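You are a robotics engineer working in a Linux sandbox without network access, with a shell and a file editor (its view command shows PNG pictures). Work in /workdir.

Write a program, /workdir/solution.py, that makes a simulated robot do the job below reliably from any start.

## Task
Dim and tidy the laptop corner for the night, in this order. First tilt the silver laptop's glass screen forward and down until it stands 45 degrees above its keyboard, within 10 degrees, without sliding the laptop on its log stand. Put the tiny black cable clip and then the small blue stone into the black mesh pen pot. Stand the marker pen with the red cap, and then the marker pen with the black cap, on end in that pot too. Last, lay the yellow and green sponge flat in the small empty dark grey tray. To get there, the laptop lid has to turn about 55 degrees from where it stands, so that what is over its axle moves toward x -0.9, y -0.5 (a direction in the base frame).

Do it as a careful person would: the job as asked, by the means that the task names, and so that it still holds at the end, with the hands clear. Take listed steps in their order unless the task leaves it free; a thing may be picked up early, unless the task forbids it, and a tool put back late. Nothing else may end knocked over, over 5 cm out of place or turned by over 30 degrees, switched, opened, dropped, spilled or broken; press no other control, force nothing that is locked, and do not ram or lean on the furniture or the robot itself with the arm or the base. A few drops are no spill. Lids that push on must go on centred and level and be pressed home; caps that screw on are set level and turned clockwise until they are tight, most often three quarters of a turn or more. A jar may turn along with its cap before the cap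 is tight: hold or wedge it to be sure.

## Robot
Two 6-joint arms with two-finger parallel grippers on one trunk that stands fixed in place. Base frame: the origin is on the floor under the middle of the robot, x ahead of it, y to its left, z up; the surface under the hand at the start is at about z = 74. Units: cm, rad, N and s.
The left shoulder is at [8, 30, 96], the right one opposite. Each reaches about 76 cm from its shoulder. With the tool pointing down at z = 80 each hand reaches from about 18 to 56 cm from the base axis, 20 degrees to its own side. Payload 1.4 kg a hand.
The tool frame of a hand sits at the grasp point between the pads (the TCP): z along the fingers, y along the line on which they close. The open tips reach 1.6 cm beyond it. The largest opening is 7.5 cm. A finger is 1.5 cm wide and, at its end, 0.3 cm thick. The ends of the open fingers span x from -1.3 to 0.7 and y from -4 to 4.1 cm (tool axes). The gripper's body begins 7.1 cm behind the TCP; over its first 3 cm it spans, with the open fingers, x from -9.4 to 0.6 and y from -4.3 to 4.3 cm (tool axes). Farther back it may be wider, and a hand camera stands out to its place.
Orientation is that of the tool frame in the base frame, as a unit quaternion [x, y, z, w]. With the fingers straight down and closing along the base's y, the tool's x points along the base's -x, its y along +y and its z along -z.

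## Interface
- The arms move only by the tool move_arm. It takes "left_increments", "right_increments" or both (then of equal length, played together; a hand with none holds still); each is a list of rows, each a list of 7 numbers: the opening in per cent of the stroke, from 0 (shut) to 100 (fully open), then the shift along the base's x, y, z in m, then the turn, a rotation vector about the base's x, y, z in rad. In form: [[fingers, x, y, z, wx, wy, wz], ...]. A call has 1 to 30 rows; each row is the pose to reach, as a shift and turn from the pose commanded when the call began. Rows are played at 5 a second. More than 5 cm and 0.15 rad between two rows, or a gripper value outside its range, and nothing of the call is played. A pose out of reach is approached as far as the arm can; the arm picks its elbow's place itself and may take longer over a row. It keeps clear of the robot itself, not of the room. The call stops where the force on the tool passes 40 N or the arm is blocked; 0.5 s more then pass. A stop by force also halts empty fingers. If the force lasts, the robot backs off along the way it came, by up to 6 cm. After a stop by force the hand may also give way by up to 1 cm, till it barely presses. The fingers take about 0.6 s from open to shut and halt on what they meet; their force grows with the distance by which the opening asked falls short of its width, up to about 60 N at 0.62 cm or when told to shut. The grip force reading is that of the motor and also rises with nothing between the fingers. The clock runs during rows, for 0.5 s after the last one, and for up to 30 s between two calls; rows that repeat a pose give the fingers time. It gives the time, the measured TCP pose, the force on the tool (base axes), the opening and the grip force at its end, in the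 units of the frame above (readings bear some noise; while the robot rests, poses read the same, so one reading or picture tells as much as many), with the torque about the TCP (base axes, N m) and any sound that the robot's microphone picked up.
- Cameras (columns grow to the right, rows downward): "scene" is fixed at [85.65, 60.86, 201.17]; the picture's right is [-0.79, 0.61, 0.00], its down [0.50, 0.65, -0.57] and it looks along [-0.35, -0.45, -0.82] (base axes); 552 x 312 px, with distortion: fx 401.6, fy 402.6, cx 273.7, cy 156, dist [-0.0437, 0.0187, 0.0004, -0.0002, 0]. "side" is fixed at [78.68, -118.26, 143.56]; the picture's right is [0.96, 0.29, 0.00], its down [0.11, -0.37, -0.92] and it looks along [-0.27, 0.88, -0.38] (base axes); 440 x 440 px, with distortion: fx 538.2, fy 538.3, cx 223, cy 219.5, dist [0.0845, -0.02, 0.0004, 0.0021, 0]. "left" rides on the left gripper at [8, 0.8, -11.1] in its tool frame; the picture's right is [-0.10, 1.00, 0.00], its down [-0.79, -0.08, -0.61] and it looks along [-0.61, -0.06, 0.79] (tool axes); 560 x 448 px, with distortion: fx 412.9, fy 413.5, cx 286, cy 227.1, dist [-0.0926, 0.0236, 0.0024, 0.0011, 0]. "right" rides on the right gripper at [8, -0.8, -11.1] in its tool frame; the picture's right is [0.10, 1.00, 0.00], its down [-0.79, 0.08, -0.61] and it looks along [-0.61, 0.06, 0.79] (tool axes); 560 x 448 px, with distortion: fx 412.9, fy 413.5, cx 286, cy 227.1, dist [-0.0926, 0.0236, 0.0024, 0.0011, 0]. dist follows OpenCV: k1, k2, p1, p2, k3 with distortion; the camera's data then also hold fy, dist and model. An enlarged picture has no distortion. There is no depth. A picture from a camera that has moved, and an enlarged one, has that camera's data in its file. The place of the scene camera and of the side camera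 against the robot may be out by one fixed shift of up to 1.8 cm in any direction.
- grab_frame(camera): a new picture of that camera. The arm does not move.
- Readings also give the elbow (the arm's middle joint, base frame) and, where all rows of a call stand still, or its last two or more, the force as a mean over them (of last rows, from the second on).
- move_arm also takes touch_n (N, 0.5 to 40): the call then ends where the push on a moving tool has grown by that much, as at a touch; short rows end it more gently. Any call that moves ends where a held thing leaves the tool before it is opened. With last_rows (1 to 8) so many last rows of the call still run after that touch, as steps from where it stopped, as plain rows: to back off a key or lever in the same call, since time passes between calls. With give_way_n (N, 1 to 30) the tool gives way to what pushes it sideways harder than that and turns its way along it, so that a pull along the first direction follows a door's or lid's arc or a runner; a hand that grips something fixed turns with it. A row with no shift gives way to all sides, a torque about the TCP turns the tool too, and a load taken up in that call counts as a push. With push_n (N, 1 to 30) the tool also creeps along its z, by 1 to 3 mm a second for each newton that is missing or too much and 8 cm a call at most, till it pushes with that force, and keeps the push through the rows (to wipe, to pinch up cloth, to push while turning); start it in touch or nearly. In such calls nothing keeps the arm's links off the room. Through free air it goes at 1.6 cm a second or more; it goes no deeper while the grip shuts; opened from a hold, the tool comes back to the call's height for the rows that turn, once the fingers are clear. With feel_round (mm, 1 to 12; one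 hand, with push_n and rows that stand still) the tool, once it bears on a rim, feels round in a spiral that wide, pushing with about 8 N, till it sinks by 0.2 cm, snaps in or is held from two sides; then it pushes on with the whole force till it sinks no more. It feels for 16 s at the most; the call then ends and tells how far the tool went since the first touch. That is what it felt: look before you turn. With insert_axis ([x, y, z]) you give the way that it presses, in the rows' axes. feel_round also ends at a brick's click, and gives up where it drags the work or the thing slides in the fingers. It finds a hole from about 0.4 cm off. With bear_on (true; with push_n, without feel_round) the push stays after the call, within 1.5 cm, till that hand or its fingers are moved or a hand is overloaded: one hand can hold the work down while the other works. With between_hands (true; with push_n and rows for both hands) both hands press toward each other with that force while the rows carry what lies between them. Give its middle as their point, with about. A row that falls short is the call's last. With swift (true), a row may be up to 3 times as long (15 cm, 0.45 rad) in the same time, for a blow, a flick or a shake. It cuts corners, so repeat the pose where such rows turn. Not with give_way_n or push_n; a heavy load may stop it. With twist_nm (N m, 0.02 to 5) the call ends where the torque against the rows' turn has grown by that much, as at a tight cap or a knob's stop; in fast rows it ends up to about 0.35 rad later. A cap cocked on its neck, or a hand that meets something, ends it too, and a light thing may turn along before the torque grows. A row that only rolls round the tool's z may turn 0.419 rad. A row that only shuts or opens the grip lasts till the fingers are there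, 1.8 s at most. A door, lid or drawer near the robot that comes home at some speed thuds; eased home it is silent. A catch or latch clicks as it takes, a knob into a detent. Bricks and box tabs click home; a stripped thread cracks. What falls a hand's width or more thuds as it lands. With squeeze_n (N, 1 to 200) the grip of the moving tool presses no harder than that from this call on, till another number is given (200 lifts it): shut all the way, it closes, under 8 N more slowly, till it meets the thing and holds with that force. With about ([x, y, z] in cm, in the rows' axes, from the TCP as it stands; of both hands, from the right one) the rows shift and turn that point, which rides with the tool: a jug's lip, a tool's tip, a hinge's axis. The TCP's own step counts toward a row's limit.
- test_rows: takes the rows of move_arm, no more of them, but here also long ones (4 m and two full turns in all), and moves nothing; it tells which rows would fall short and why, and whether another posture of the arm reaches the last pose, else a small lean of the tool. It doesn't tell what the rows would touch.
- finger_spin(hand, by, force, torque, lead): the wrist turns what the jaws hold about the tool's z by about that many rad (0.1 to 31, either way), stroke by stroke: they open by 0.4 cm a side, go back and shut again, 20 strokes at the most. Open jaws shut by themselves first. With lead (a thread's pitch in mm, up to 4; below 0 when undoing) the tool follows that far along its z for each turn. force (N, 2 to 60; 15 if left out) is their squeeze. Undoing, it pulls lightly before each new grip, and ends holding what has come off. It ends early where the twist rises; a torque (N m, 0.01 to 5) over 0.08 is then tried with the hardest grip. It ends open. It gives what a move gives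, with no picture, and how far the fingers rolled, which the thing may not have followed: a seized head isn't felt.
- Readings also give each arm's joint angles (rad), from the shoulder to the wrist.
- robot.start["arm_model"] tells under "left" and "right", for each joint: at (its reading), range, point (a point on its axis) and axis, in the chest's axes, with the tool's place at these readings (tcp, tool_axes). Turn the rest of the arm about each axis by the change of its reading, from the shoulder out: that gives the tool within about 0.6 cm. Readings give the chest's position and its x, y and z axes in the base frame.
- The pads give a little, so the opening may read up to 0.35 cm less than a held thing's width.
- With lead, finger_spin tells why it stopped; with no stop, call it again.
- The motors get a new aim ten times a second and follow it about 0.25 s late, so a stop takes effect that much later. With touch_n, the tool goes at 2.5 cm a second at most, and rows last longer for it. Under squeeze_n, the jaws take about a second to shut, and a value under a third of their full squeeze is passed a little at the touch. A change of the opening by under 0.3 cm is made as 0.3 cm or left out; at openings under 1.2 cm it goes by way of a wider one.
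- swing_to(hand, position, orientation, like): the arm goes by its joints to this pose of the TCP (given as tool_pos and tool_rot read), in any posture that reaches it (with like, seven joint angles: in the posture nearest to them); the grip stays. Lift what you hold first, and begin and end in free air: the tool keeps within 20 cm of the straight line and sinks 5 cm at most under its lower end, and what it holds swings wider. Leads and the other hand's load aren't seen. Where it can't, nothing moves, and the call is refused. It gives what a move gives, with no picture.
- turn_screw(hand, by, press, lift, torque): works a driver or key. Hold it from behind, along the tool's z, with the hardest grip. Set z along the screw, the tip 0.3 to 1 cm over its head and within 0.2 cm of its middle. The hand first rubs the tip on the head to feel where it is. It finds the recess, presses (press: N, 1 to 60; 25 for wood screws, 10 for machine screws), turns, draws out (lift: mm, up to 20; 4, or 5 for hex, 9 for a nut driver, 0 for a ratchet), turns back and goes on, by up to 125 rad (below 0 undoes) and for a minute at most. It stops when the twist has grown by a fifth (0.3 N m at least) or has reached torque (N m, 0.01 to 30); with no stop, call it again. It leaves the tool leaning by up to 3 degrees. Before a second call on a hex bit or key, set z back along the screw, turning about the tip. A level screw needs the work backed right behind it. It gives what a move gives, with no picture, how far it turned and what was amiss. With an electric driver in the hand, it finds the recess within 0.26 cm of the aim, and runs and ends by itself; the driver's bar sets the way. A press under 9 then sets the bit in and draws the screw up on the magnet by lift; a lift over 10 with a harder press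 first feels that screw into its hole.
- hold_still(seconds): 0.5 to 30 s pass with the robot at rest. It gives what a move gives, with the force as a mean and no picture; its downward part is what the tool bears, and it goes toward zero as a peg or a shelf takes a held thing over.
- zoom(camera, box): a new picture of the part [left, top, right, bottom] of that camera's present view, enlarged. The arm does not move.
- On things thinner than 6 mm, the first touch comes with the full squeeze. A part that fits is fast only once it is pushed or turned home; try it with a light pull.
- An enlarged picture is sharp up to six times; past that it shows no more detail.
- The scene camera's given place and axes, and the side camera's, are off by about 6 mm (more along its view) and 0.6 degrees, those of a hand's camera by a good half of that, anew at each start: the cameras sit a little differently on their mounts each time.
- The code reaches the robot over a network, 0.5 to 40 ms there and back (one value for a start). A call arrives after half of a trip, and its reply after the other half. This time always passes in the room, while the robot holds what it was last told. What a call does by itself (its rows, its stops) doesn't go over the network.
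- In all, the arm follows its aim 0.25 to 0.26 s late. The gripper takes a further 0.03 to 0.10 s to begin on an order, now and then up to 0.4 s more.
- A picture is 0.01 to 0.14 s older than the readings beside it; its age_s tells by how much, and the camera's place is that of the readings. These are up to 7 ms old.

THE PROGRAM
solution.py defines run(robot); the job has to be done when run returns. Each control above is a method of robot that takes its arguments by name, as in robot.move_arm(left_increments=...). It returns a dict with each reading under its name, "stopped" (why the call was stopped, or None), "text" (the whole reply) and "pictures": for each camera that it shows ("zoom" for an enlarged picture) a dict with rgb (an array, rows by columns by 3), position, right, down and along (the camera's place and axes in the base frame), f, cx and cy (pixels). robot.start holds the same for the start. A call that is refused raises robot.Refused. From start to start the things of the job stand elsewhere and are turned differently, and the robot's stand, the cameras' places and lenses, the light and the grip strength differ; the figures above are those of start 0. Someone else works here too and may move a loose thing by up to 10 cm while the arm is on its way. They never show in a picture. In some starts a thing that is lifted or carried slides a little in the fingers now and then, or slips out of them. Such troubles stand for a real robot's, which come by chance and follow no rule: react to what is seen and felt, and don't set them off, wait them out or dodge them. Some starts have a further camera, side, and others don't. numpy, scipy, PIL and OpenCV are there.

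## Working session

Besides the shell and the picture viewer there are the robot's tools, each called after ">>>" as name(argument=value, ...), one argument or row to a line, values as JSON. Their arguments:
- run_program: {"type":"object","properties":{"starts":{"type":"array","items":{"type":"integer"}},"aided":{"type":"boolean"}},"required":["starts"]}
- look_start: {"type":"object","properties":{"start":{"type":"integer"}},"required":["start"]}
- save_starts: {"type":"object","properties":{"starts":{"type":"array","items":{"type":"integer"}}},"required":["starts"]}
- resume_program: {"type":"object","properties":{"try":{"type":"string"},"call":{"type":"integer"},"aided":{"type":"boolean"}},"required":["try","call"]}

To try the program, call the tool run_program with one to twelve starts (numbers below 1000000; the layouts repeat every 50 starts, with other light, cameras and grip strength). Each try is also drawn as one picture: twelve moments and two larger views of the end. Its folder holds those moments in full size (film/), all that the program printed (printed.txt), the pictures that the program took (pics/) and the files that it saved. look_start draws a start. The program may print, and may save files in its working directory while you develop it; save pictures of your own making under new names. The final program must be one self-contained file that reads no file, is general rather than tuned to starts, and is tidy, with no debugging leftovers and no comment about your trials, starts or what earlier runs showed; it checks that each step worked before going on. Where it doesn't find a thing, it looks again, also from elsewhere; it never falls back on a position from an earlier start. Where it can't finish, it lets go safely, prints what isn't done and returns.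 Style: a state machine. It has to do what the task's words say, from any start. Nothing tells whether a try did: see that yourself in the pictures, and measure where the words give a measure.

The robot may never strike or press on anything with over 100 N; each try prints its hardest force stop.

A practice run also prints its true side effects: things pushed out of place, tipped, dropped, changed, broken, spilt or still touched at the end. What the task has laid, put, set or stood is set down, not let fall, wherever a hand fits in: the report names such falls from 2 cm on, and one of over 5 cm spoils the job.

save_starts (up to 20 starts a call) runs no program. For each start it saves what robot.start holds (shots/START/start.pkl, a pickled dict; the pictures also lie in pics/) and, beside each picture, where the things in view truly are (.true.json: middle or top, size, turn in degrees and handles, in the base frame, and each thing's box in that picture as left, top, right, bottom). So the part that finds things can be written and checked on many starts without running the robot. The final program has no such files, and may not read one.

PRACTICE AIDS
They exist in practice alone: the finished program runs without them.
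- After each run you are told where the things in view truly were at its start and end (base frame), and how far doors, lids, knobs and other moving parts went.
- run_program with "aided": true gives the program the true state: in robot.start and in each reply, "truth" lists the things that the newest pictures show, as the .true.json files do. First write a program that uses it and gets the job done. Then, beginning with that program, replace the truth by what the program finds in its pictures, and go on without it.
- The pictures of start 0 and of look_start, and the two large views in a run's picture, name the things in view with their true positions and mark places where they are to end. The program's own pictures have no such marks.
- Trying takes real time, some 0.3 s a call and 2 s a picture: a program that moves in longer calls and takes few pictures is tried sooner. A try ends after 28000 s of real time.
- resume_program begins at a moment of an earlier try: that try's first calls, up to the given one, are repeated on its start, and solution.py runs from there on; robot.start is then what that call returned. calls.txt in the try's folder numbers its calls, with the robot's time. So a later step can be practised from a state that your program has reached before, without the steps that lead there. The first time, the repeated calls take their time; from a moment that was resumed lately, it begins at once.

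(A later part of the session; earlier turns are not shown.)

View /workdir/view/a.png

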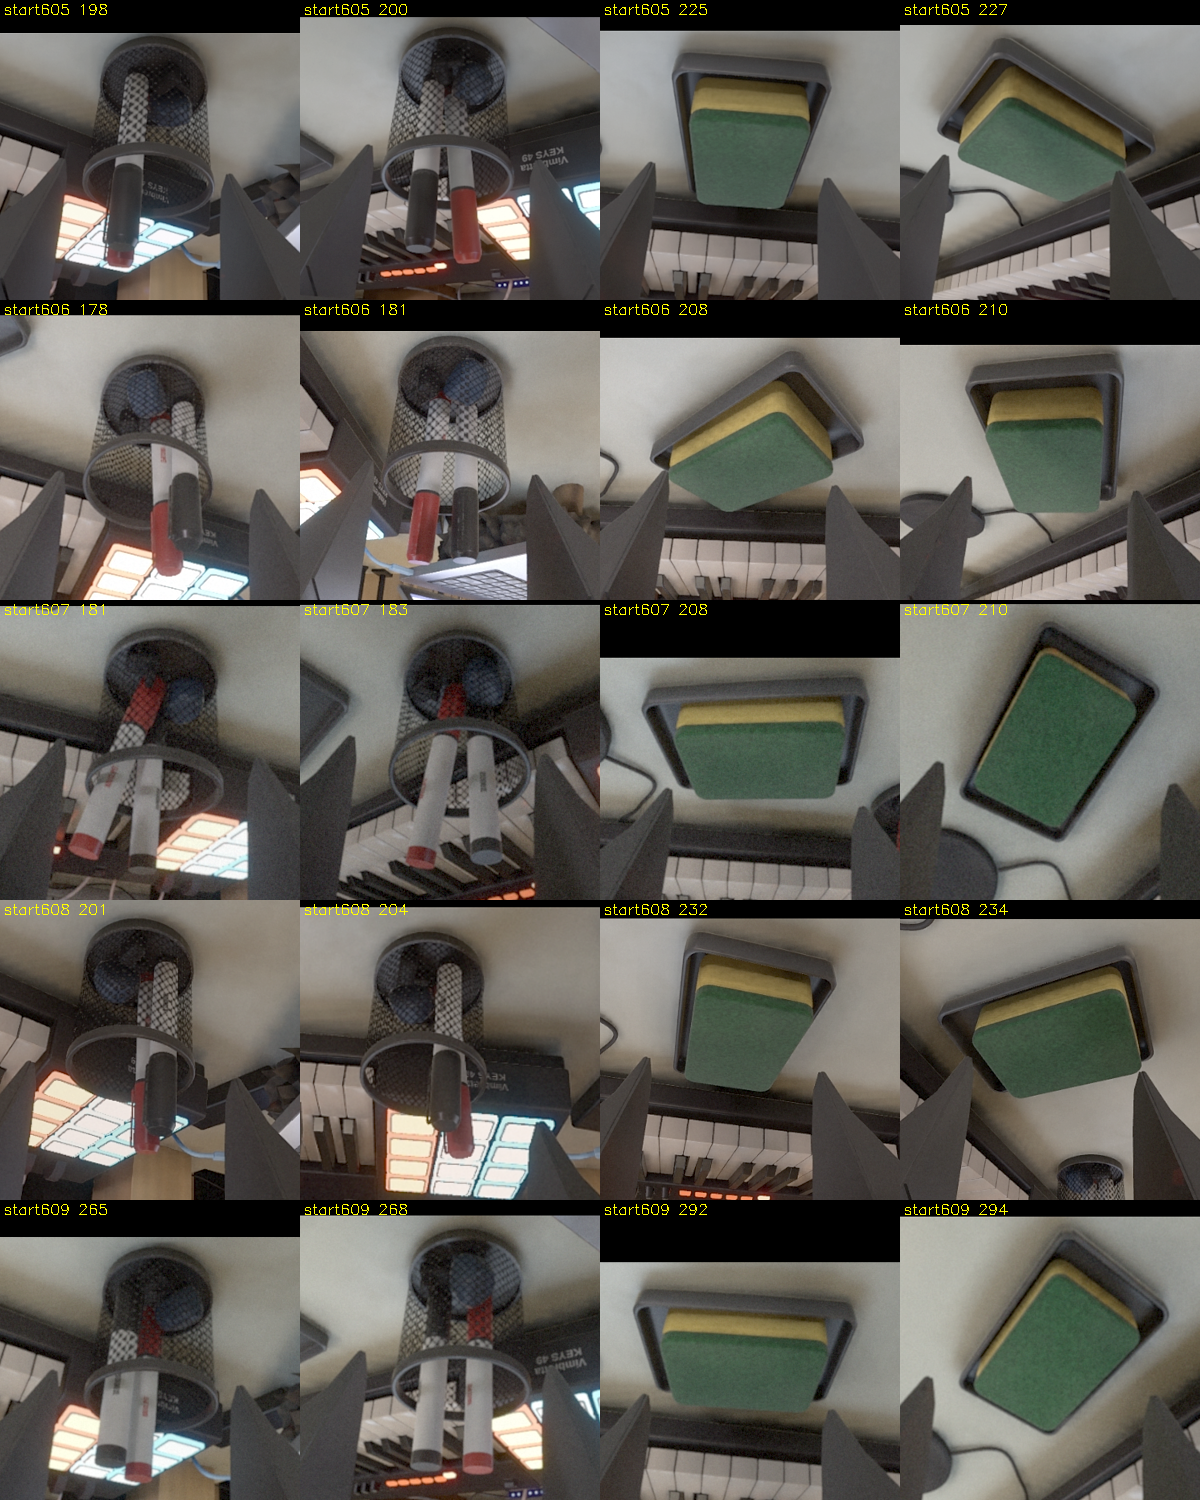

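View /workdir/runs/074_start609/film.png

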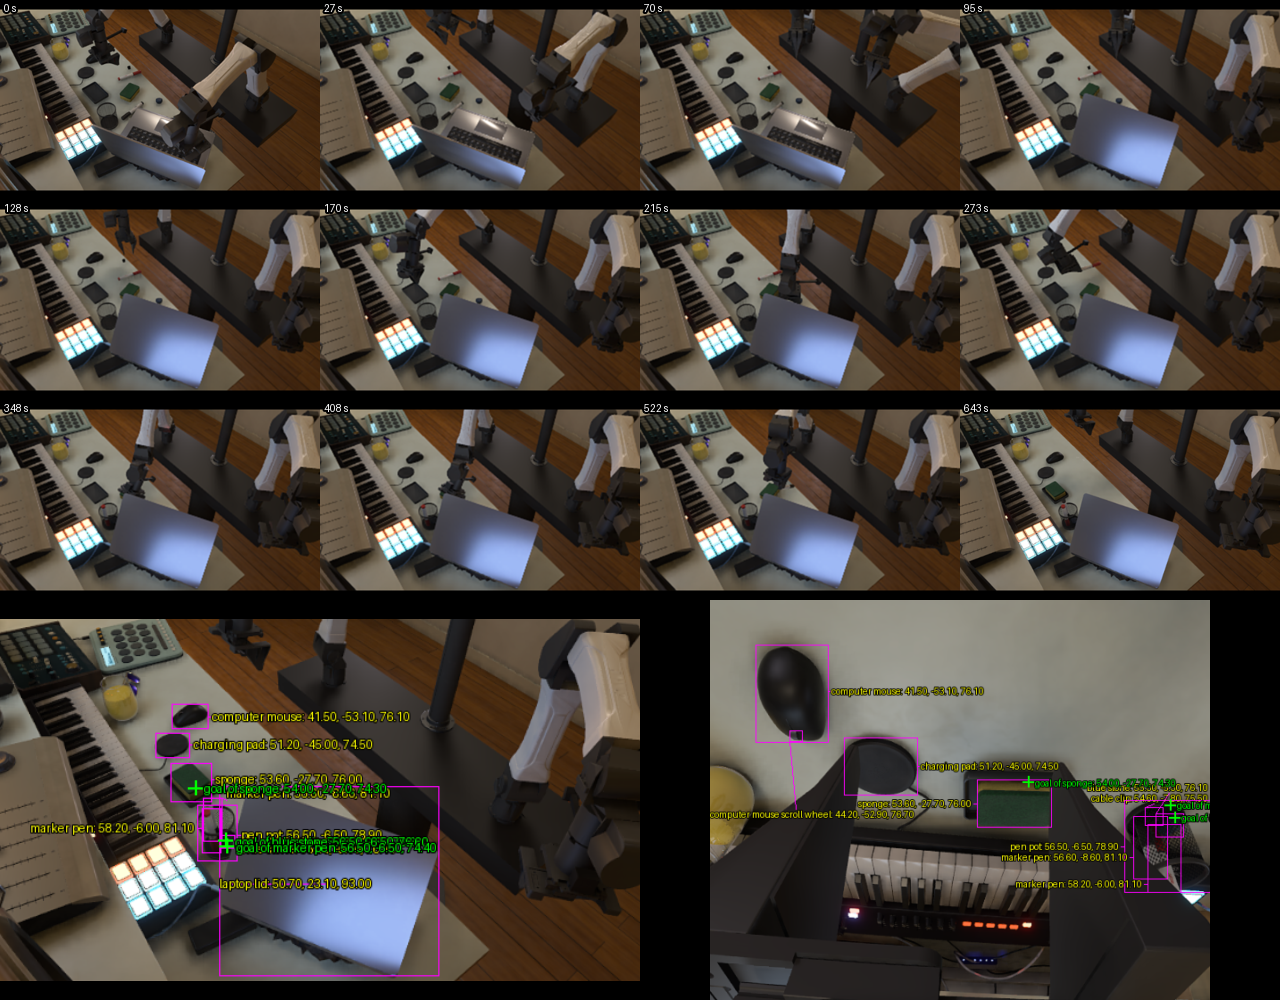

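```bash
cd /workdir; grep -n "is not where it was" src/*.py; grep -n "def shows_gripped" -A45 solution.py; grep -n "def marker_colours" -A30 solution.py
```

```text
src/p6_job.py:121:        return Setback(f"the {kind.name} is not where it was")
1918:    def shows_gripped(self, hold):
1919-        """Whether the fingers have a marker where they should. One that has been moved along its length still
1920-        comes between them."""
1921-        colours = marker_colours(self.look(self.right), hold.kind, self.right.tool() @ hold.pose)
1922-        return colours > 0.25
1923-
1924-    def inspect(self, kind):
1925-        """Two pictures of the pot or the tray from different sides."""
1926-        arm = self.right
1927-        if not self.hold:
1928-            arm.opening = STROKE
1929-        room = self.room(arm, kind if kind is TRAY else None)
1930-        poses = viewpoints(room, self.scene.things[kind], max(arm.width, arm.opening), self.load)
1931-        views = list(islice(self.tour(arm, poses), 2))
1932-        if not views:
1933-            raise Setback(f"the {kind.name} can't be looked at")
1934-        return views
1935-
1936-    def inspect_pot(self):
1937-        """Two pictures of the pot, and what they show in it."""
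1938-        views, pot = self.inspect(POT), self.scene.things[POT].copy()
1939-        if fit(pot, views, NEARBY) < 0.8 * SURE:
1940-            if POT not in self.sought:
1941-                raise self.lose(POT)
1942-            pot = self.scene.things[POT]
1943-        feet = {marker: foot for marker, foot in self.feet.items() if not self.hold or marker is not self.kind}
1944-        return views, self.scene.look_into(pot, views, feet)
1945-
1946-    def watch(self):
1947-        """Takes the pot's place and the held marker's pose from the left hand's camera."""
1948-        arm, scene, tool = self.left, self.scene, self.right.tool()
1949-        if not self.watching:
1950-            poses = watchpoints(self.room(arm), tool, self.hold)
1951-            if not poses:
1952-                raise Setback("the left hand has no view of the pot")
1953-            arm.opening = STROKE
1954-            self.go(arm, poses[3 * self.blind_looks % len(poses)])
1955-        view = self.look(arm)
1956-        if not self.watching:
1957-            self.watching = view
1958-            scene.align(view)
1959-        view.play = self.watching.play
1960-        view.reset()
1961-        for part in hand_parts(self.right.width):
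1962-            view.hide(apply(tool, part))
1963-        pot = scene.things[POT].copy()
930:def marker_colours(view, kind, pose):
931-    """From 0 to 1, how well the worst centimetre in view of a marker at this pose has its cap's or barrel's colour."""
932-    worst = 1.0
933-    for colour, start, end in ((kind.parts[0].colour, 3.2, 5.6), ("white", -4.3, 0.7)):
934-        xs = np.arange(start, end, 0.25)
935-        points = apply(pose, np.array([[(x, y, MARKER_AXIS) for y in (-0.5, 0, 0.5)] for x in xs]))
936-        shares = sample(view.map(colour), view.project(points)).max(axis=1)[view.clear(points)[:, 1]]
937-        if len(shares) >= 4:
938-            worst = min(worst, np.convolve(shares, np.ones(4) / 4, "valid").min())
939-    return worst
940-
941-
942-def search_propped(kind, views, support):
943-    """The marker as it lies across another thing, or None."""
944-    xs = np.linspace(-6.35, 6.35, 13)
945-
946-    def best(states, count):
947-        yaw, pitch = states[:, 3:4], states[:, 4:]
948-        axes = np.c_[np.cos(yaw) * np.cos(pitch), np.sin(yaw) * np.cos(pitch), np.sin(pitch)]
949-        lines = states[:, None, :3] + xs[:, None] * axes[:, None]
950-        batches = np.array_split(lines, len(lines) // 2000 + 1)
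951-        sunk = np.maximum(DESK + MARKER_AXIS - lines[..., 2].min(axis=1), 0)
952-        quality = np.concatenate([marker_likeness(kind, views, batch, xs) for batch in batches]) - 0.3 * sunk
953-        return quality.max(), states[np.argsort(-quality)[:count]]
954-
955-    xy = [np.arange(-size / 2 - 3.5, size / 2 + 3.6, 0.8) for size in support.kind.size[:2]]
956-    spots = apply(support.pose, list(product(*xy, (support.kind.size[2] + 0.7,))))
957-    turns = list(product(np.arange(0, 2 * np.pi, 0.13), (-0.17, 0, 0.17)))
958-    states = np.c_[np.repeat(spots, len(turns), axis=0), np.tile(turns, (len(spots), 1))]
959-    nudges = np.array(list(product((-1, 0, 1), repeat=5))) * (0.3, 0.3, 0.3, 0.05, 0.06)
960-    for count, share in ((40, 1), (10, 1), (5, 0.5)):
```

```bash
cd /workdir; sed -n 125,215p runs/074_start609/calls.txt | cut -c1-170; ls runs/074_start609/pics | grep png | sed -n 150,260p | tr '\n' ' '
```

```text
125 315.8 s move_arm
126 318.4 s move_arm
127 325.1 s move_arm
128 330.1 s move_arm
129 330.1 s grab_frame
130 333.8 s move_arm
131 333.8 s grab_frame
132 343.1 s move_arm
133 343.1 s grab_frame
134 345.4 s move_arm
135 345.4 s grab_frame
136 348.0 s move_arm
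137 349.7 s move_arm
138 351.9 s move_arm
139 354.3 s move_arm
140 354.3 s grab_frame
141 355.9 s move_arm
142 358.5 s move_arm
143 362.2 s move_arm
144 362.2 s grab_frame
145 366.8 s move_arm
146 366.8 s grab_frame
147 373.4 s move_arm
148 373.4 s grab_frame
149 375.8 s move_arm
150 375.8 s grab_frame
151 378.4 s move_arm
152 380.3 s move_arm
153 382.4 s move_arm
154 384.7 s move_arm
155 384.7 s grab_frame
156 386.3 s move_arm
157 388.9 s move_arm
158 392.9 s move_arm
159 392.9 s grab_frame
160 397.4 s move_arm
161 397.4 s grab_frame
162 403.1 s move_arm
163 403.1 s grab_frame
164 405.5 s move_arm
165 405.5 s grab_frame
166 408.0 s move_arm
167 410.0 s move_arm
168 412.0 s move_arm
169 414.3 s move_arm
170 414.3 s grab_frame
171 415.9 s move_arm
172 418.6 s move_arm
173 422.5 s move_arm
174 422.5 s grab_frame
175 427.1 s move_arm
176 427.1 s grab_frame
177 432.9 s move_arm
178 432.9 s grab_frame
179 435.2 s move_arm
180 435.2 s grab_frame
181 437.8 s move_arm
182 439.7 s move_arm
183 441.8 s move_arm
184 443.4 s move_arm
185 445.1 s move_arm
186 448.0 s move_arm
187 450.6 s move_arm
188 463.0 s move_arm
189 465.4 s move_arm
190 467.3 s move_arm
191 469.1 s move_arm
192 470.7 s move_arm
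193 473.2 s move_arm
194 487.2 s move_arm
195 487.2 s grab_frame
196 493.3 s move_arm
197 493.3 s grab_frame
198 496.0 s move_arm
199 497.9 s move_arm
200 499.9 s move_arm
201 501.4 s move_arm
202 504.2 s move_arm
203 506.7 s move_arm
204 514.9 s move_arm
205 518.1 s move_arm
206 518.1 s grab_frame
207 522.2 s move_arm
208 522.2 s grab_frame
209 532.6 s move_arm
210 540.1 s move_arm
211 540.1 s grab_frame
212 543.5 s move_arm
213 545.4 s move_arm
214 547.2 s move_arm
215 549.2 s move_arm
```

```bash
cd /workdir; ls runs/074_start609/pics | tr '\n' ' ' | cut -c1-2500; echo; sed -n 100,135p src/p6_job.py; grep -n "shows_gripped" -B45 -A40 src/p6_job.py | sed -n 95,220p
```

```text
000_left.json 000_left.png 000_right.json 000_right.png 000_scene.json 000_scene.png 000_side.json 000_side.png 003_right.json 003_right.png 006_right.json 006_right.png 008_right.json 008_right.png 011_right.json 011_right.png 013_right.json 013_right.png 016_right.json 016_right.png 018_right.json 018_right.png 021_right.json 021_right.png 025_right.json 025_right.png 028_right.json 028_right.png 031_left.json 031_left.png 034_left.json 034_left.png 045_right.json 045_right.png 049_right.json 049_right.png 051_right.json 051_right.png 062_right.json 062_right.png 066_right.json 066_right.png 068_right.json 068_right.png 071_right.json 071_right.png 073_right.json 073_right.png 082_right.json 082_right.png 084_right.json 084_right.png 094_right.json 094_right.png 096_right.json 096_right.png 099_right.json 099_right.png 101_right.json 101_right.png 109_right.json 109_right.png 112_right.json 112_right.png 121_right.json 121_right.png 123_right.json 123_right.png 126_right.json 126_right.png 128_right.json 128_right.png 133_right.json 133_right.png 137_right.json 137_right.png 139_right.json 139_right.png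 143_left.json 143_left.png 159_right.json 159_right.png 161_right.json 161_right.png 163_right.json 163_right.png 165_right.json 165_right.png 171_right.json 171_right.png 175_right.json 175_right.png 178_right.json 178_right.png 180_right.json 180_right.png 182_right.json 182_right.png 187_right.json 187_right.png 192_right.json 192_right.png 194_right.json 194_right.png 196_right.json 196_right.png 198_right.json 198_right.png 204_right.json 204_right.png 208_right.json 208_right.png 210_right.json 210_right.png 213_right.json 213_right.png 215_right.json 215_right.png 231_right.json 231_right.png 234_right.json 234_right.png 243_right.json 243_right.png 246_right.json 246_right.png 249_left.json 249_left.png 265_right.json 265_right.png 268_right.json 268_right.png 270_right.json 270_right.png 272_right.json 272_right.png 279_right.json 279_right.png 289_right.json 289_right.png 292_right.json 292_right.png 294_right.json 294_right.png 

    @property
    def kind(self):
        return self.todo[0]

    @property
    def target(self):
        return TRAY if self.kind is SPONGE else POT

    @property
    def load(self):
        return self.hold.parts() if self.hold else ()

    def step_done(self):
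        print(f"Done: {STEPS[self.todo.pop(0)]}.")
        self.released = self.gone = False
        self.lost, self.sought = set(), set()
        self.setbacks = self.states = self.blind_looks = 0
        return State.APPROACH if self.todo else State.FINISH

    def lose(self, kind):
        self.lost.add(kind)
        return Setback(f"the {kind.name} is not where it was")

    def room(self, arm, *ignore):
        return Room(self.scene, arm, self.hold if arm is self.right else None, ignore)

    def go(self, arm, pose, *ignore):
        goal = arm.solve(pose)
        if goal is None:
            raise Setback("a pose is out of reach")
        arm.follow(self.room(arm, *ignore).route(goal, max(arm.width, arm.opening)))

    def look(self, arm):
        picture = self.robot.grab_frame(camera=arm.side)["pictures"][arm.side]
        return View(arm, picture, self.load if arm is self.right else ())

319-            return State.SEARCH
320-        thing = self.scene.things[kind].copy()
321-        plan = self.plan = plan_grasp(self.scene, arm, thing)[0]
322-        if plan is None and kind is SPONGE and thing.cue:
323-            return State.NUDGE
324-        if plan is None:
325-            self.lost.add(kind)
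326-            raise Setback(f"there is no way to take the {kind.name}")
327-        arm.opening = plan.opening
328-        grip = invert(thing.pose) @ plan.pose
329-        for pose in (*viewpoints(self.room(arm, kind), thing, plan.opening, like=plan.pose)[:1], None):
330-            self.go(arm, shift(z=HOVER) @ plan.pose if pose is None else pose)
331-            sighting = self.sight(kind)
332-            if sighting is None:
333-                self.scene.failures.append(plan.pose)
334-                raise self.lose(kind)
335-            if sighting.distance(thing) > 1.2:
336-                return State.APPROACH
337-            sighting.state[2] = thing.state[2]
338-            if kind is STONE:
339-                sighting.state[3] = thing.state[3]
340-            plan.pose = sighting.pose @ grip
341-        return State.GRASP
342-
343-    def grasp(self):
344-        arm, plan, kind = self.right, self.plan, self.kind
345-        if arm.descend(down_to(plan.pose, 4.0, 2.2)) > 0.8:
346-            self.scene.failures.append(plan.pose)
347-            raise Setback(f"the fingers did not get round the {kind.name}")
348-        missed = invert(arm.tool()) @ plan.pose
349-        arm.grip(0, squeeze_n=SQUEEZE[kind])
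350-        narrowest, widest = GRIP_WIDTH[kind]
351-        if not narrowest < arm.width < widest:
352-            arm.grip(plan.opening)
353-            if self.scene.things[kind].cue:
354-                self.lost.add(kind)
355-            raise Setback(f"the fingers missed the {kind.name}")
356-        hold = Hold(kind, missed @ plan.hold.pose, plan.hold.foot, arm.width)
357:        if kind in MARKERS and self.setbacks < 3 and not self.shows_gripped(hold):
358-            arm.grip(plan.opening)
359-            raise self.lose(kind)
360-        self.hold, self.released = hold, False
361-        del self.scene.things[kind]
362-        arm.slide(shift(z=HOVER) @ plan.pose, pace=1.5)
363-        return State.AIM
364-
365-    # Placing it
366-
367-    def aim(self):
368-        """Makes sure where the pot or the tray is and, for a marker, where there is room."""
369-        arm, target = self.right, self.scene.things[self.target]
370-        plan = plan_placing(self.scene, arm, self.hold)
371-        if plan is None:
372-            return State.SET_DOWN
373-        if self.kind in MARKERS:
374-            self.inspect_pot()
375-            return State.OFFER
376-        room, like = (self.room(arm, TRAY), plan.pose) if self.kind is SPONGE else (self.room(arm), None)
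377-        for pose in viewpoints(room, target, arm.width, self.load, like)[:3]:
378-            self.go(arm, pose)
379-            sighting = self.sight(self.target)
380-            if sighting:
381-                self.scene.things[self.target] = resting(self.target, sighting.pose)
382-                break
383-        else:
384-            if self.target not in self.sought:
385-                raise self.lose(self.target)
386-        return State.LAY if self.kind is SPONGE else State.PUT_IN
387-
388-    def put_in(self):
389-        arm, pot = self.right, self.scene.things[POT].copy()
390-        plan = plan_placing(self.scene, arm, self.hold)
391-        if plan is None:
392-            return State.SET_DOWN
393-        above = (DESK + POT_HEIGHT + 3 - apply(plan.pose, (0, 0, TIP))[2]) * UP
394-        self.go(arm, shift(*above) @ plan.pose)
395-        self.released = True
396-        self.scene.stir()
397-        sighting = self.sight(POT)
```

```bash
cd /workdir; python3 - <<'E'
import cv2,numpy as np
d='runs/074_start609/pics/'
ns=['133','163','165','171','182','187','198','204']
ims=[]
for n in ns:
    im=cv2.imread(d+n+'_right.png'); cv2.putText(im,n,(5,20),0,0.7,(0,255,255),2); ims.append(cv2.resize(im,None,fx=0.75,fy=0.75))
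cv2.imwrite('view/a.png',np.vstack([np.hstack(ims[:4]),np.hstack(ims[4:])]))
E
ls dev/t1[12]*.py
```

```text
dev/t11.py
dev/t110.py
dev/t111.py
dev/t112.py
dev/t113.py
dev/t114.py
dev/t115.py
dev/t116.py
dev/t117.py
dev/t118.py
dev/t119.py
dev/t12.py
dev/t120.py
dev/t121.py
dev/t122.py
dev/t123.py
dev/t124.py
dev/t125.py
dev/t126.py
```

View /workdir/view/a.png

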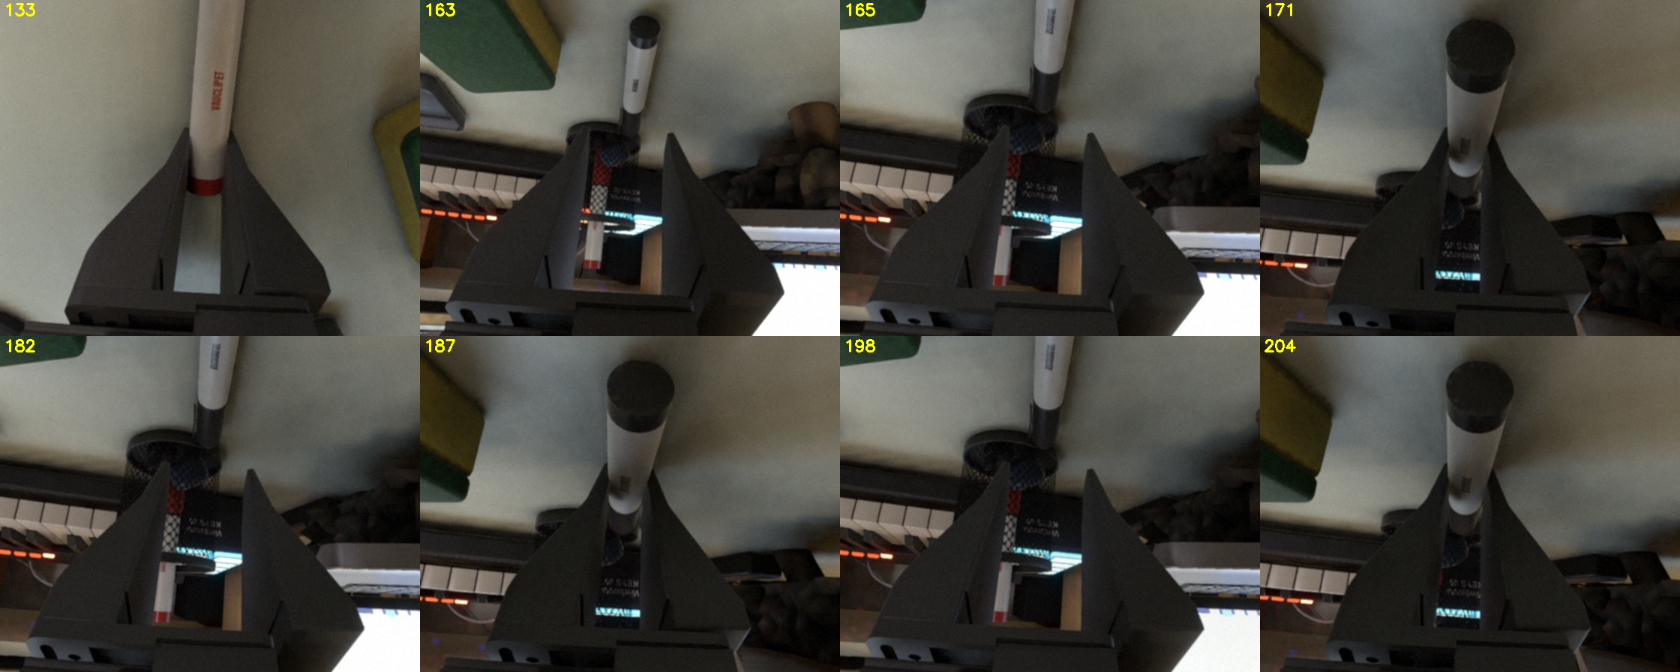

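```bash
cd /workdir; grep -n "setbacks" solution.py; grep -n "MOST_SETBACKS\|MOST_STATES" solution.py | head; for f in dev/t12[2-6].py; do echo "== $f"; cat $f | head -60; done; grep -n "def map" -A45 solution.py | head -120
```

```text
1840:        self.setbacks = self.states = self.blind_looks = self.short_pulls = 0
1852:                self.setbacks += 1
1856:            spent = self.setbacks > MOST_SETBACKS or self.states > MOST_STATES or self.right.time > MOST_TIME
1880:        self.setbacks = self.states = self.blind_looks = 0
2074:        self.setbacks += 3
2118:        if kind in MARKERS and self.setbacks < 3 and not self.shows_gripped(hold):
2159:        if sighting is None and self.setbacks == 0 or sighting and sighting.distance(pot) > 1.5:
2231:        if flat or self.setbacks > MOST_SETBACKS - 4:
2235:        self.setbacks += 1
2294:        self.setbacks += 1
1795:MOST_SETBACKS, MOST_STATES, MOST_PROBES = 8, 70, 5       # for each step
1856:            spent = self.setbacks > MOST_SETBACKS or self.states > MOST_STATES or self.right.time > MOST_TIME
2231:        if flat or self.setbacks > MOST_SETBACKS - 4:
== dev/t122.py
from off import *
run,a,b=sys.argv[1],int(sys.argv[2]),int(sys.argv[3]); G=Log(run)
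for i in range(a,b+1):
    o=G.L[i]; T=[t for t in G.truth(i) if 'centre' in t]; P=[t for t in T if t['name']=='pen pot']
    if not P: print(i,o['name']); continue
    p=np.array(P[0]['centre'])*[1,1,0]; r=o['r']
    M=[t for t in T if t['name']=='marker pen' and t['centre'][2]>78]
    print(i,G.state(i)[:6],o['name'][:4],'tool',np.array(r.get('right_tool_pos',p))-p,'w',r.get('right_width'),'F',r.get('right_ft_force'),'pot',p[:2],P[0]['tilt'],*[(np.array(t['centre'])-p,t['tilt'],t['foot_top_z'][0]) for t in M],(r.get('stopped') or '')[:30])
== dev/t123.py
from off import *
from scipy.spatial.transform import Rotation as Ro
run,a,b=sys.argv[1],int(sys.argv[2]),int(sys.argv[3]); G=Log(run); last=None
for i in range(a,b+1):
    o=G.L[i]; r=o['r']
    if 'right_tool_pos' in r: last=r
    if last is None: continue
    p=np.array(last['right_tool_pos']); Rm=Ro.from_quat(last['right_tool_rot']).as_matrix()
    M=[t for t in G.truth(i) if t['name']=='marker pen' and 'centre' in t and np.linalg.norm(np.array(t['centre'])-p)<16]
    h=G.hold(i) if 'ctx' in o else None
    print(i,G.state(i)[:6],o['name'][:4],'tool',p,'w',last['right_width'],*[f"true {np.array(t['centre'])} yaw {t['yaw']} in tool {Rm.T@(np.array(t['centre'])-p)}" for t in M],'believed',h and (apply(h.pose,(0,0,.88)),h.foot),{k.name[-8:]:v.state[[0,1,3]] for k,v in G.things(i).items() if k is RED_MARKER} if 'ctx' in o else '')
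== dev/t124.py
from off import *
import os
from multiprocessing import Pool
cv2.setNumThreads(1)
def one(run):
    run=os.path.basename(run); out=[]
    try: G=Log(run)
    except Exception: return out
    F=G.frames()
    for i in F:
        c=G.L[i]['ctx']
        if c['side']!='left' or not c['hold'] or c['watching']: continue
        nxt=[j for j in F if j>i and G.L[j]['ctx']['side']=='left']
        try: v=G.view(i)
        except Exception as e: continue
        hold=G.hold(i); tool=c['tool']
        S=Scene([Arm(G.rb,'right'),v.arm]); S.things=G.things(i)
        for part in hand_parts(c['rwidth']): pass
        sys.stdout=open(os.devnull,'w')
        try: S.align(v)
        except Exception as e: sys.stdout=sys.__stdout__; print(run,i,repr(e)); continue
        sys.stdout=sys.__stdout__
        v.reset()
        for part in hand_parts(c['rwidth']): v.hide(apply(tool,part))
        g0=apply(invert(hold.pose),(0,0,0))[0]; t=time.time()
        q,p=fit_held(v,tool,hold,g0,(0,-.9,.9)); t1=time.time()-t
        W=[fit_held(v,tool,hold,g,(0,)) for g in np.linspace(-6,6,13)]
        gs=np.array([apply(invert(w[1]),(0,0,0))[0] for w in W]); qs=np.array([w[0] for w in W]); g1=apply(invert(p),(0,0,0))[0]
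        far=np.abs(gs-g1)>1.2; k=np.where(far,qs,-1).argmax()
        print(f'{run} {i} {hold.kind.name[16:19]} foot {hold.foot} planned {g0:.1f} narrow {q:.2f} at {g1:.1f} far {qs[k]:.2f} at {gs[k]:.1f} t {t1:.1f}/{time.time()-t:.1f}',np.round(qs,2),flush=True)
with Pool(2) as P: P.map(one,sys.argv[1:],1)
== dev/t125.py
from off import *
import os
from multiprocessing import Pool
cv2.setNumThreads(1)
def one(run):
    run=os.path.basename(run); out=[]
    try: G=Log(run)
    except Exception: return out
    prev=None
    for i in G.frames():
        c=G.L[i]['ctx']
        if c['side']!='right' or not c['hold'] or 'marker' not in c['hold'][0]: continue
        try: v=G.view(i,load=False)
        except Exception: continue
        hold=G.hold(i); tool=v.arm.tool()
        M=[t for t in G.truth(i) if t['name']=='marker pen' and 'centre' in t and t['centre'][2]>84]
        true=apply(invert(tool),np.array(M[0]['centre'])) if M else None
        out.append(dict(run=run,i=i,kind=hold.kind.name,pose=hold.pose,foot=hold.foot,width=hold.width,rgb=v.rgb,hidden=v.hidden,desk=v.desk_colour,lens=v.arm.lens,cam=invert(tool)@v.camera,true=true))
    return out
with Pool(2) as P: R=[r for o in P.map(one,sys.argv[1:],1) for r in o]
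pickle.dump(R,open('/tmp/own.pkl','wb')); print(len(R))
ims=[]
for r in [r for r in R if (r['run'],r['i']) in (('044_start68',91),('050_start214',124))]+R[3::29][:10]:
    im=np.clip(255*(r['rgb'][:,:,::-1]/255)**.7,0,255).astype(np.uint8); im[r['hidden']>0]//=2
    for x in np.arange(-6.5,6.6,.5):
        p=project(r['lens'],r['cam'],apply(r['pose'],(x,0,.9)))
        cv2.circle(im,tuple(p.round().astype(int).tolist()),3,(0,255,0) if x>1.95 or x<-6 else (255,0,0),-1)
    cv2.putText(im,f"{r['run']} {r['i']} foot {r['foot']}",(5,440),0,.8,(0,255,255)); ims.append(im)
sheet(ims,4,.6)
== dev/t126.py
from off import *
R=pickle.load(open('/tmp/own.pkl','rb')); out=[]
for r in R:
    v=View.__new__(View); v.arm=type('A',(),dict(lens=r['lens'])); v.rgb=r['rgb']; v.hidden=r['hidden']; v.desk_colour=r['desk']; v.camera=r['cam']; v.maps={}
    K=KINDS[r['kind']]
    q=[marker_colours(v,K,r['pose']@shift(s*r['foot'])) for s in (0,-.9,.9,-3,-4,-6,-9)]
    err=None if r['true'] is None else r['true']-apply(r['pose'],(0,0,.9))
    out.append(q+[r['foot'],K is RED_MARKER])
    if q[0]<.75: print(r['run'],r['i'],r['kind'][16:19],r['foot'],np.array(q),err)
out=np.array(out)
for f in (1,-1):
  for red in (1,0):
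    o=out[(out[:,-2]==f)&(out[:,-1]==red)]; print('foot',f,'red',red,len(o),'share<0.4',(o[:,:7]<.4).mean(axis=0))
606:    def map(self, name):
607-        """For each pixel, from 0 to 1, how well it has the named colour or quality."""
608-        if name not in self.maps:
609-            red, green, blue = cv2.split((self.rgb / self.desk_colour + 0.02).astype(np.float32))
610-            neutral = ramp(green / blue, 1.45, 1.25) * ramp(red / green, 1.6, 1.35)
611-            recipes = {
612-                "light": lambda: (red + green + blue) / 3,
613-                "red light": lambda: red,
614-                "blue light": lambda: blue,
615-                "exposed": lambda: self.rgb / np.float32(max(np.percentile(self.rgb.min(axis=2), 98.5), 90)),
616-                "gloom": lambda: ramp(self.map("exposed")[..., 2], .6, 0),
617-                "glow": lambda: ramp(self.map("exposed").min(axis=2), .68, .88),
618-                "tone": lambda: np.log(self.rgb.astype(np.float32) + 12),
619-                "slope": lambda: slope(np.log(red + green + blue + 0.1)),
620-                "red": lambda: ramp(red / green, 1.4, 1.9) * ramp(green / blue, 1.6, 1.3) * ramp(red, .2, .35),
621-                "green": lambda: ramp(green / red, 1.1, 1.35) * ramp(green / blue, 0.95, 1.1),
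622-                "not green": lambda: 1 - self.map("green"),
623-                "yellow": lambda: ramp(green / blue, 1.25, 1.45) * ramp(red / green, 1.55, 1.35) * ramp(blue, .6, .45),
624-                "sponge": lambda: np.maximum(self.map("green"), self.map("yellow")),
625-                "not sponge": lambda: 1 - self.map("sponge"),
626-                "white": lambda: ramp(blue, .4, .6),
627-                "blueness": lambda: np.log(cv2.blur(blue, (5, 5)) / cv2.blur(red, (5, 5))),
628-                "blue tint": lambda: ramp(cv2.blur(blue, (5, 5)) / cv2.blur(green, (5, 5)), 1.0, 1.3),
629-                "darkness": lambda: -0.5 * np.log(self.map("light")),
630-                "grey": lambda: ramp(np.maximum(red, green), .68, .5) * neutral,
631-                "black": lambda: ramp(np.maximum(red, green), .55, .35) * neutral,
632-                "mesh": lambda: ramp(cv2.blur(green, (7, 7)), .8, .6),
633-                "blue": lambda: ramp(green, .65, .45) * ramp(blue / red, 1.0, 1.25),
634-                "desk": lambda: ramp(blue, .42, .58) * ramp(blue, 1.5, 1.3) * ramp(red / blue, 1.6, 1.35),
635-            }
636-            self.maps[name] = recipes[name]()
637-        return self.maps[name]
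638-
639-    def outline(self, thing, reach):
640-        """Looks for an edge within `reach` pixels of each of many points round a thing."""
641-        pose, parts = thing.pose, thing.kind.parts
642-        projected = [self.project(apply(pose, part.points)) for part in parts]
643-        hulls = [hull(pixels) for pixels in projected]
644-        depths = [np.linalg.norm(apply(pose, part.points.mean(axis=0)) - self.camera[:3, 3]) for part in parts]
645-        pieces, tried, total = [], np.zeros(len(parts)), 0
646-        for index, part in enumerate(parts):
647-            points, normals = along_hull(part.points, projected[index])
648-            pixels = self.project(apply(pose, points))
649-            covers = [cover for other, cover, depth in zip(parts, hulls, depths)
650-                      if other is not part and (other.colour == part.colour or depth < depths[index])]
651-            bare = np.array([all(cv2.pointPolygonTest(cover, pixel, True) < 1.5 for cover in covers)
--
1258:    def map_clutter(self, views):
1259-        """Finds, for each cell, how far it is from anything that is neither bare desk nor a known thing."""
1260-        values, shown = from_above(views, "desk", DESK)
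1261-        known = np.zeros(MAP_X.shape, np.uint8)
1262-        for kind, thing in self.things.items():
1263-            if kind is not LID:
1264-                corners = apply(thing.pose, slab(*kind.size[:2], 0.5, 0, 0))[:, :2]
1265-                cv2.fillConvexPoly(known, hull(cells_at(corners)).astype(np.int32), 1)
1266-        self.bare |= ((values * shown).max(axis=0) > 0.5) | (cv2.dilate(known, round_brush(7)) > 0)
1267-        bare = cv2.morphologyEx(self.bare.astype(np.uint8), cv2.MORPH_CLOSE, round_brush(3))
1268-        _, labels = cv2.connectedComponents(cv2.morphologyEx(bare, cv2.MORPH_OPEN, round_brush(4)))
1269-        desk = labels == np.bincount(labels.ravel(), labels.ravel() > 0).argmax()
1270-        self.front = MAP_X[0, np.argmax(desk.sum(axis=0) > 20 / CELL)]
1271-        free = (desk | (MAP_X < self.front + 1)).astype(np.uint8)
1272-        self.clutter = CELL * (cv2.distanceTransform(free, cv2.DIST_L2, 3)
1273-                               - cv2.distanceTransform(1 - free, cv2.DIST_L2, 3))
1274-
1275-    def from_clutter(self, points):
1276-        """How far these points are from clutter, as seen from above; below 0 within it."""
1277-        return sample(self.clutter, np.clip(cells_at(points), 0, np.array(MAP_X.shape[::-1]) - 1))
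1278-
1279-# ------------------------------------------------------------------------------------ plans
1280-
1281-CLUTTER_HEIGHT = 6.5                 # taken for whatever stands on the desk and is not known
1282-AMPLE = 2.5                          # more clearance than this is no better
1283-ARMS_APART = 2.5                     # the robot halts an arm this near to the other
1284-HOVER = 6.0
1285-MARKER_PLAY = 1.6                    # by so much the fingers must be able to open where they let go of a marker
1286-HOOK = (FINGER_EDGE, 0, -2.3)        # the point of the fingers that draws the lid
1287-
1288-
1289-@dataclass
1290-class Hold:
1291-    """A thing in the hand: its pose in tool axes and, for a marker, which end is its foot."""
1292-    kind: Kind
1293-    pose: np.ndarray
1294-    foot: int = 0
1295-    width: float = 0.0
1296-
1297-    def __post_init__(self):
1298-        """The fingers centre what they grip, and square it up if it is long."""
1299-        inside = (0, 0, self.kind.size[2] / 2)
1300-        middle, side = apply(self.pose, inside), self.pose[:3, 1]
1301-        if self.kind in (*MARKERS, SPONGE):
1302-            self.pose = turn(*np.cross(side, (0, np.sign(side[1]), 0))) @ self.pose
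1303-        self.pose = placed(self.pose, middle * [1, 0, 1], inside)
```

```bash
cd /workdir; python3 - <<'E'
import cv2,numpy as np
d='runs/074_start609/pics/'
ims=[]
for n in ['171','187','204']:
    im=cv2.imread(d+n+'_right.png')
    desk=np.median(im.reshape(-1,3)[:560*150],axis=0)
    print(n,'upper-part median BGR',desk)
    for y in range(110,290,12):
        x=int(294-(y-60)*0.02)
        print(y,[int(cv2.blur(im,(3,3))[y,x+dx,0]) for dx in (-14,-7,0,7,14)],end=' | ')
    print()
    c=np.clip(255*(im[0:330,190:400]/255)**.6,0,255).astype(np.uint8)
    ims.append(cv2.resize(c,None,fx=2,fy=2,interpolation=cv2.INTER_CUBIC))
cv2.imwrite('view/a.png',np.hstack(ims))
E
grep -n "desk_colour" solution.py; sed -n 560,605p solution.py
```

```text
171 upper-part median BGR [73. 86. 88.]
110 [17, 12, 9, 10, 11] | 122 [45, 15, 12, 16, 34] | 134 [77, 68, 66, 64, 61] | 146 [70, 64, 61, 56, 58] | 158 [67, 60, 54, 52, 54] | 170 [55, 49, 46, 46, 58] | 182 [45, 42, 38, 44, 48] | 194 [25, 41, 38, 39, 5] | 206 [37, 49, 49, 41, 19] | 218 [78, 73, 64, 36, 29] | 230 [103, 88, 44, 36, 29] | 242 [22, 27, 43, 32, 26] | 254 [28, 27, 35, 32, 22] | 266 [6, 7, 27, 37, 23] | 278 [14, 15, 24, 28, 21] | 
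187 upper-part median BGR [75. 88. 90.]
110 [19, 16, 16, 13, 13] | 122 [17, 13, 10, 10, 11] | 134 [78, 72, 69, 64, 62] | 146 [72, 66, 62, 58, 58] | 158 [68, 60, 55, 55, 56] | 170 [58, 51, 48, 50, 58] | 182 [46, 44, 43, 49, 54] | 194 [24, 45, 42, 46, 7] | 206 [34, 53, 53, 40, 20] | 218 [81, 74, 67, 38, 32] | 230 [105, 92, 56, 40, 29] | 242 [28, 30, 45, 34, 27] | 254 [30, 31, 39, 31, 23] | 266 [9, 9, 37, 33, 24] | 278 [17, 21, 34, 30, 23] | 
204 upper-part median BGR [72. 85. 87.]
110 [17, 13, 17, 10, 13] | 122 [14, 11, 11, 13, 10] | 134 [81, 72, 67, 65, 66] | 146 [75, 69, 62, 58, 59] | 158 [69, 63, 59, 56, 56] | 170 [56, 53, 49, 54, 58] | 182 [48, 46, 44, 48, 49] | 194 [26, 44, 42, 49, 8] | 206 [28, 52, 54, 42, 18] | 218 [73, 72, 64, 37, 31] | 230 [105, 91, 66, 37, 29] | 242 [27, 26, 40, 32, 26] | 254 [29, 29, 15, 32, 25] | 266 [16, 15, 7, 32, 26] | 278 [22, 18, 25, 30, 26] | 
194:        self.desk_colour = np.array([140.0, 138.0, 128.0])
574:        self.desk_colour = arm.desk_colour = self.find_desk_colour()
595:    def find_desk_colour(self):
601:            return self.arm.desk_colour
609:            red, green, blue = cv2.split((self.rgb / self.desk_colour + 0.02).astype(np.float32))
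    return mask


class View:
    """A picture of a hand's camera, with its colours taken relative to the desk's."""

    def __init__(self, arm, picture, load=()):
        self.arm, self.joints, self.width, self.load = arm, arm.joints, arm.width, load
        self.play = np.zeros(6)
        self.outlines = {}
        self.maps = {}
        self.reset()
        rgb = cv2.undistort(picture["rgb"], arm.lens, np.array(picture.get("dist", np.zeros(5)), float))
        self.rgb = cv2.GaussianBlur(rgb, (0, 0), 1.0)
        self.desk_colour = arm.desk_colour = self.find_desk_colour()

    def reset(self):
        """Takes the camera's place and the hidden pixels from the arm's present calibration."""
        values = np.r_[self.arm.errors, self.play]
        self.camera, self.motion = self.locate(values), derivative(self.locate, values)
        self.hidden = hand_mask(self.arm, self.width, self.load)

    def locate(self, values):
        errors, play = values[:ARM_ERRORS], values[ARM_ERRORS:]
        return self.arm.tool(self.joints, play, errors) @ self.arm.camera_mount(errors)

    def hide(self, points):
        self.hidden = np.maximum(self.hidden, silhouette(self.arm, self.camera, [points], 5))

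    def project(self, points):
        return project(self.arm.lens, self.camera, points)

    def rays(self, pixels):
        return np.c_[pixels, np.ones(len(pixels))] @ np.linalg.inv(self.arm.lens).T @ self.camera[:3, :3].T

    def find_desk_colour(self):
        rows, columns = 4 * np.array(np.nonzero(self.hidden[::4, ::4] == 0))
        rays = self.rays(np.c_[columns, rows])
        spots = self.camera[:3, 3] + rays * (DESK - self.camera[2, 3]) / np.minimum(rays[:, 2:], -0.01)
        on_desk = (spots[:, 0] > 18) & (spots[:, 0] < 64) & (np.abs(spots[:, 1] + 25) < 32)
        if on_desk.sum() < 1500:
            return self.arm.desk_colour
        colours = self.rgb[rows[on_desk], columns[on_desk]].astype(float)
        brightness = colours[:, 2]
        return np.median(colours[brightness >= 0.8 * np.percentile(brightness, 80)], axis=0) + 1
```

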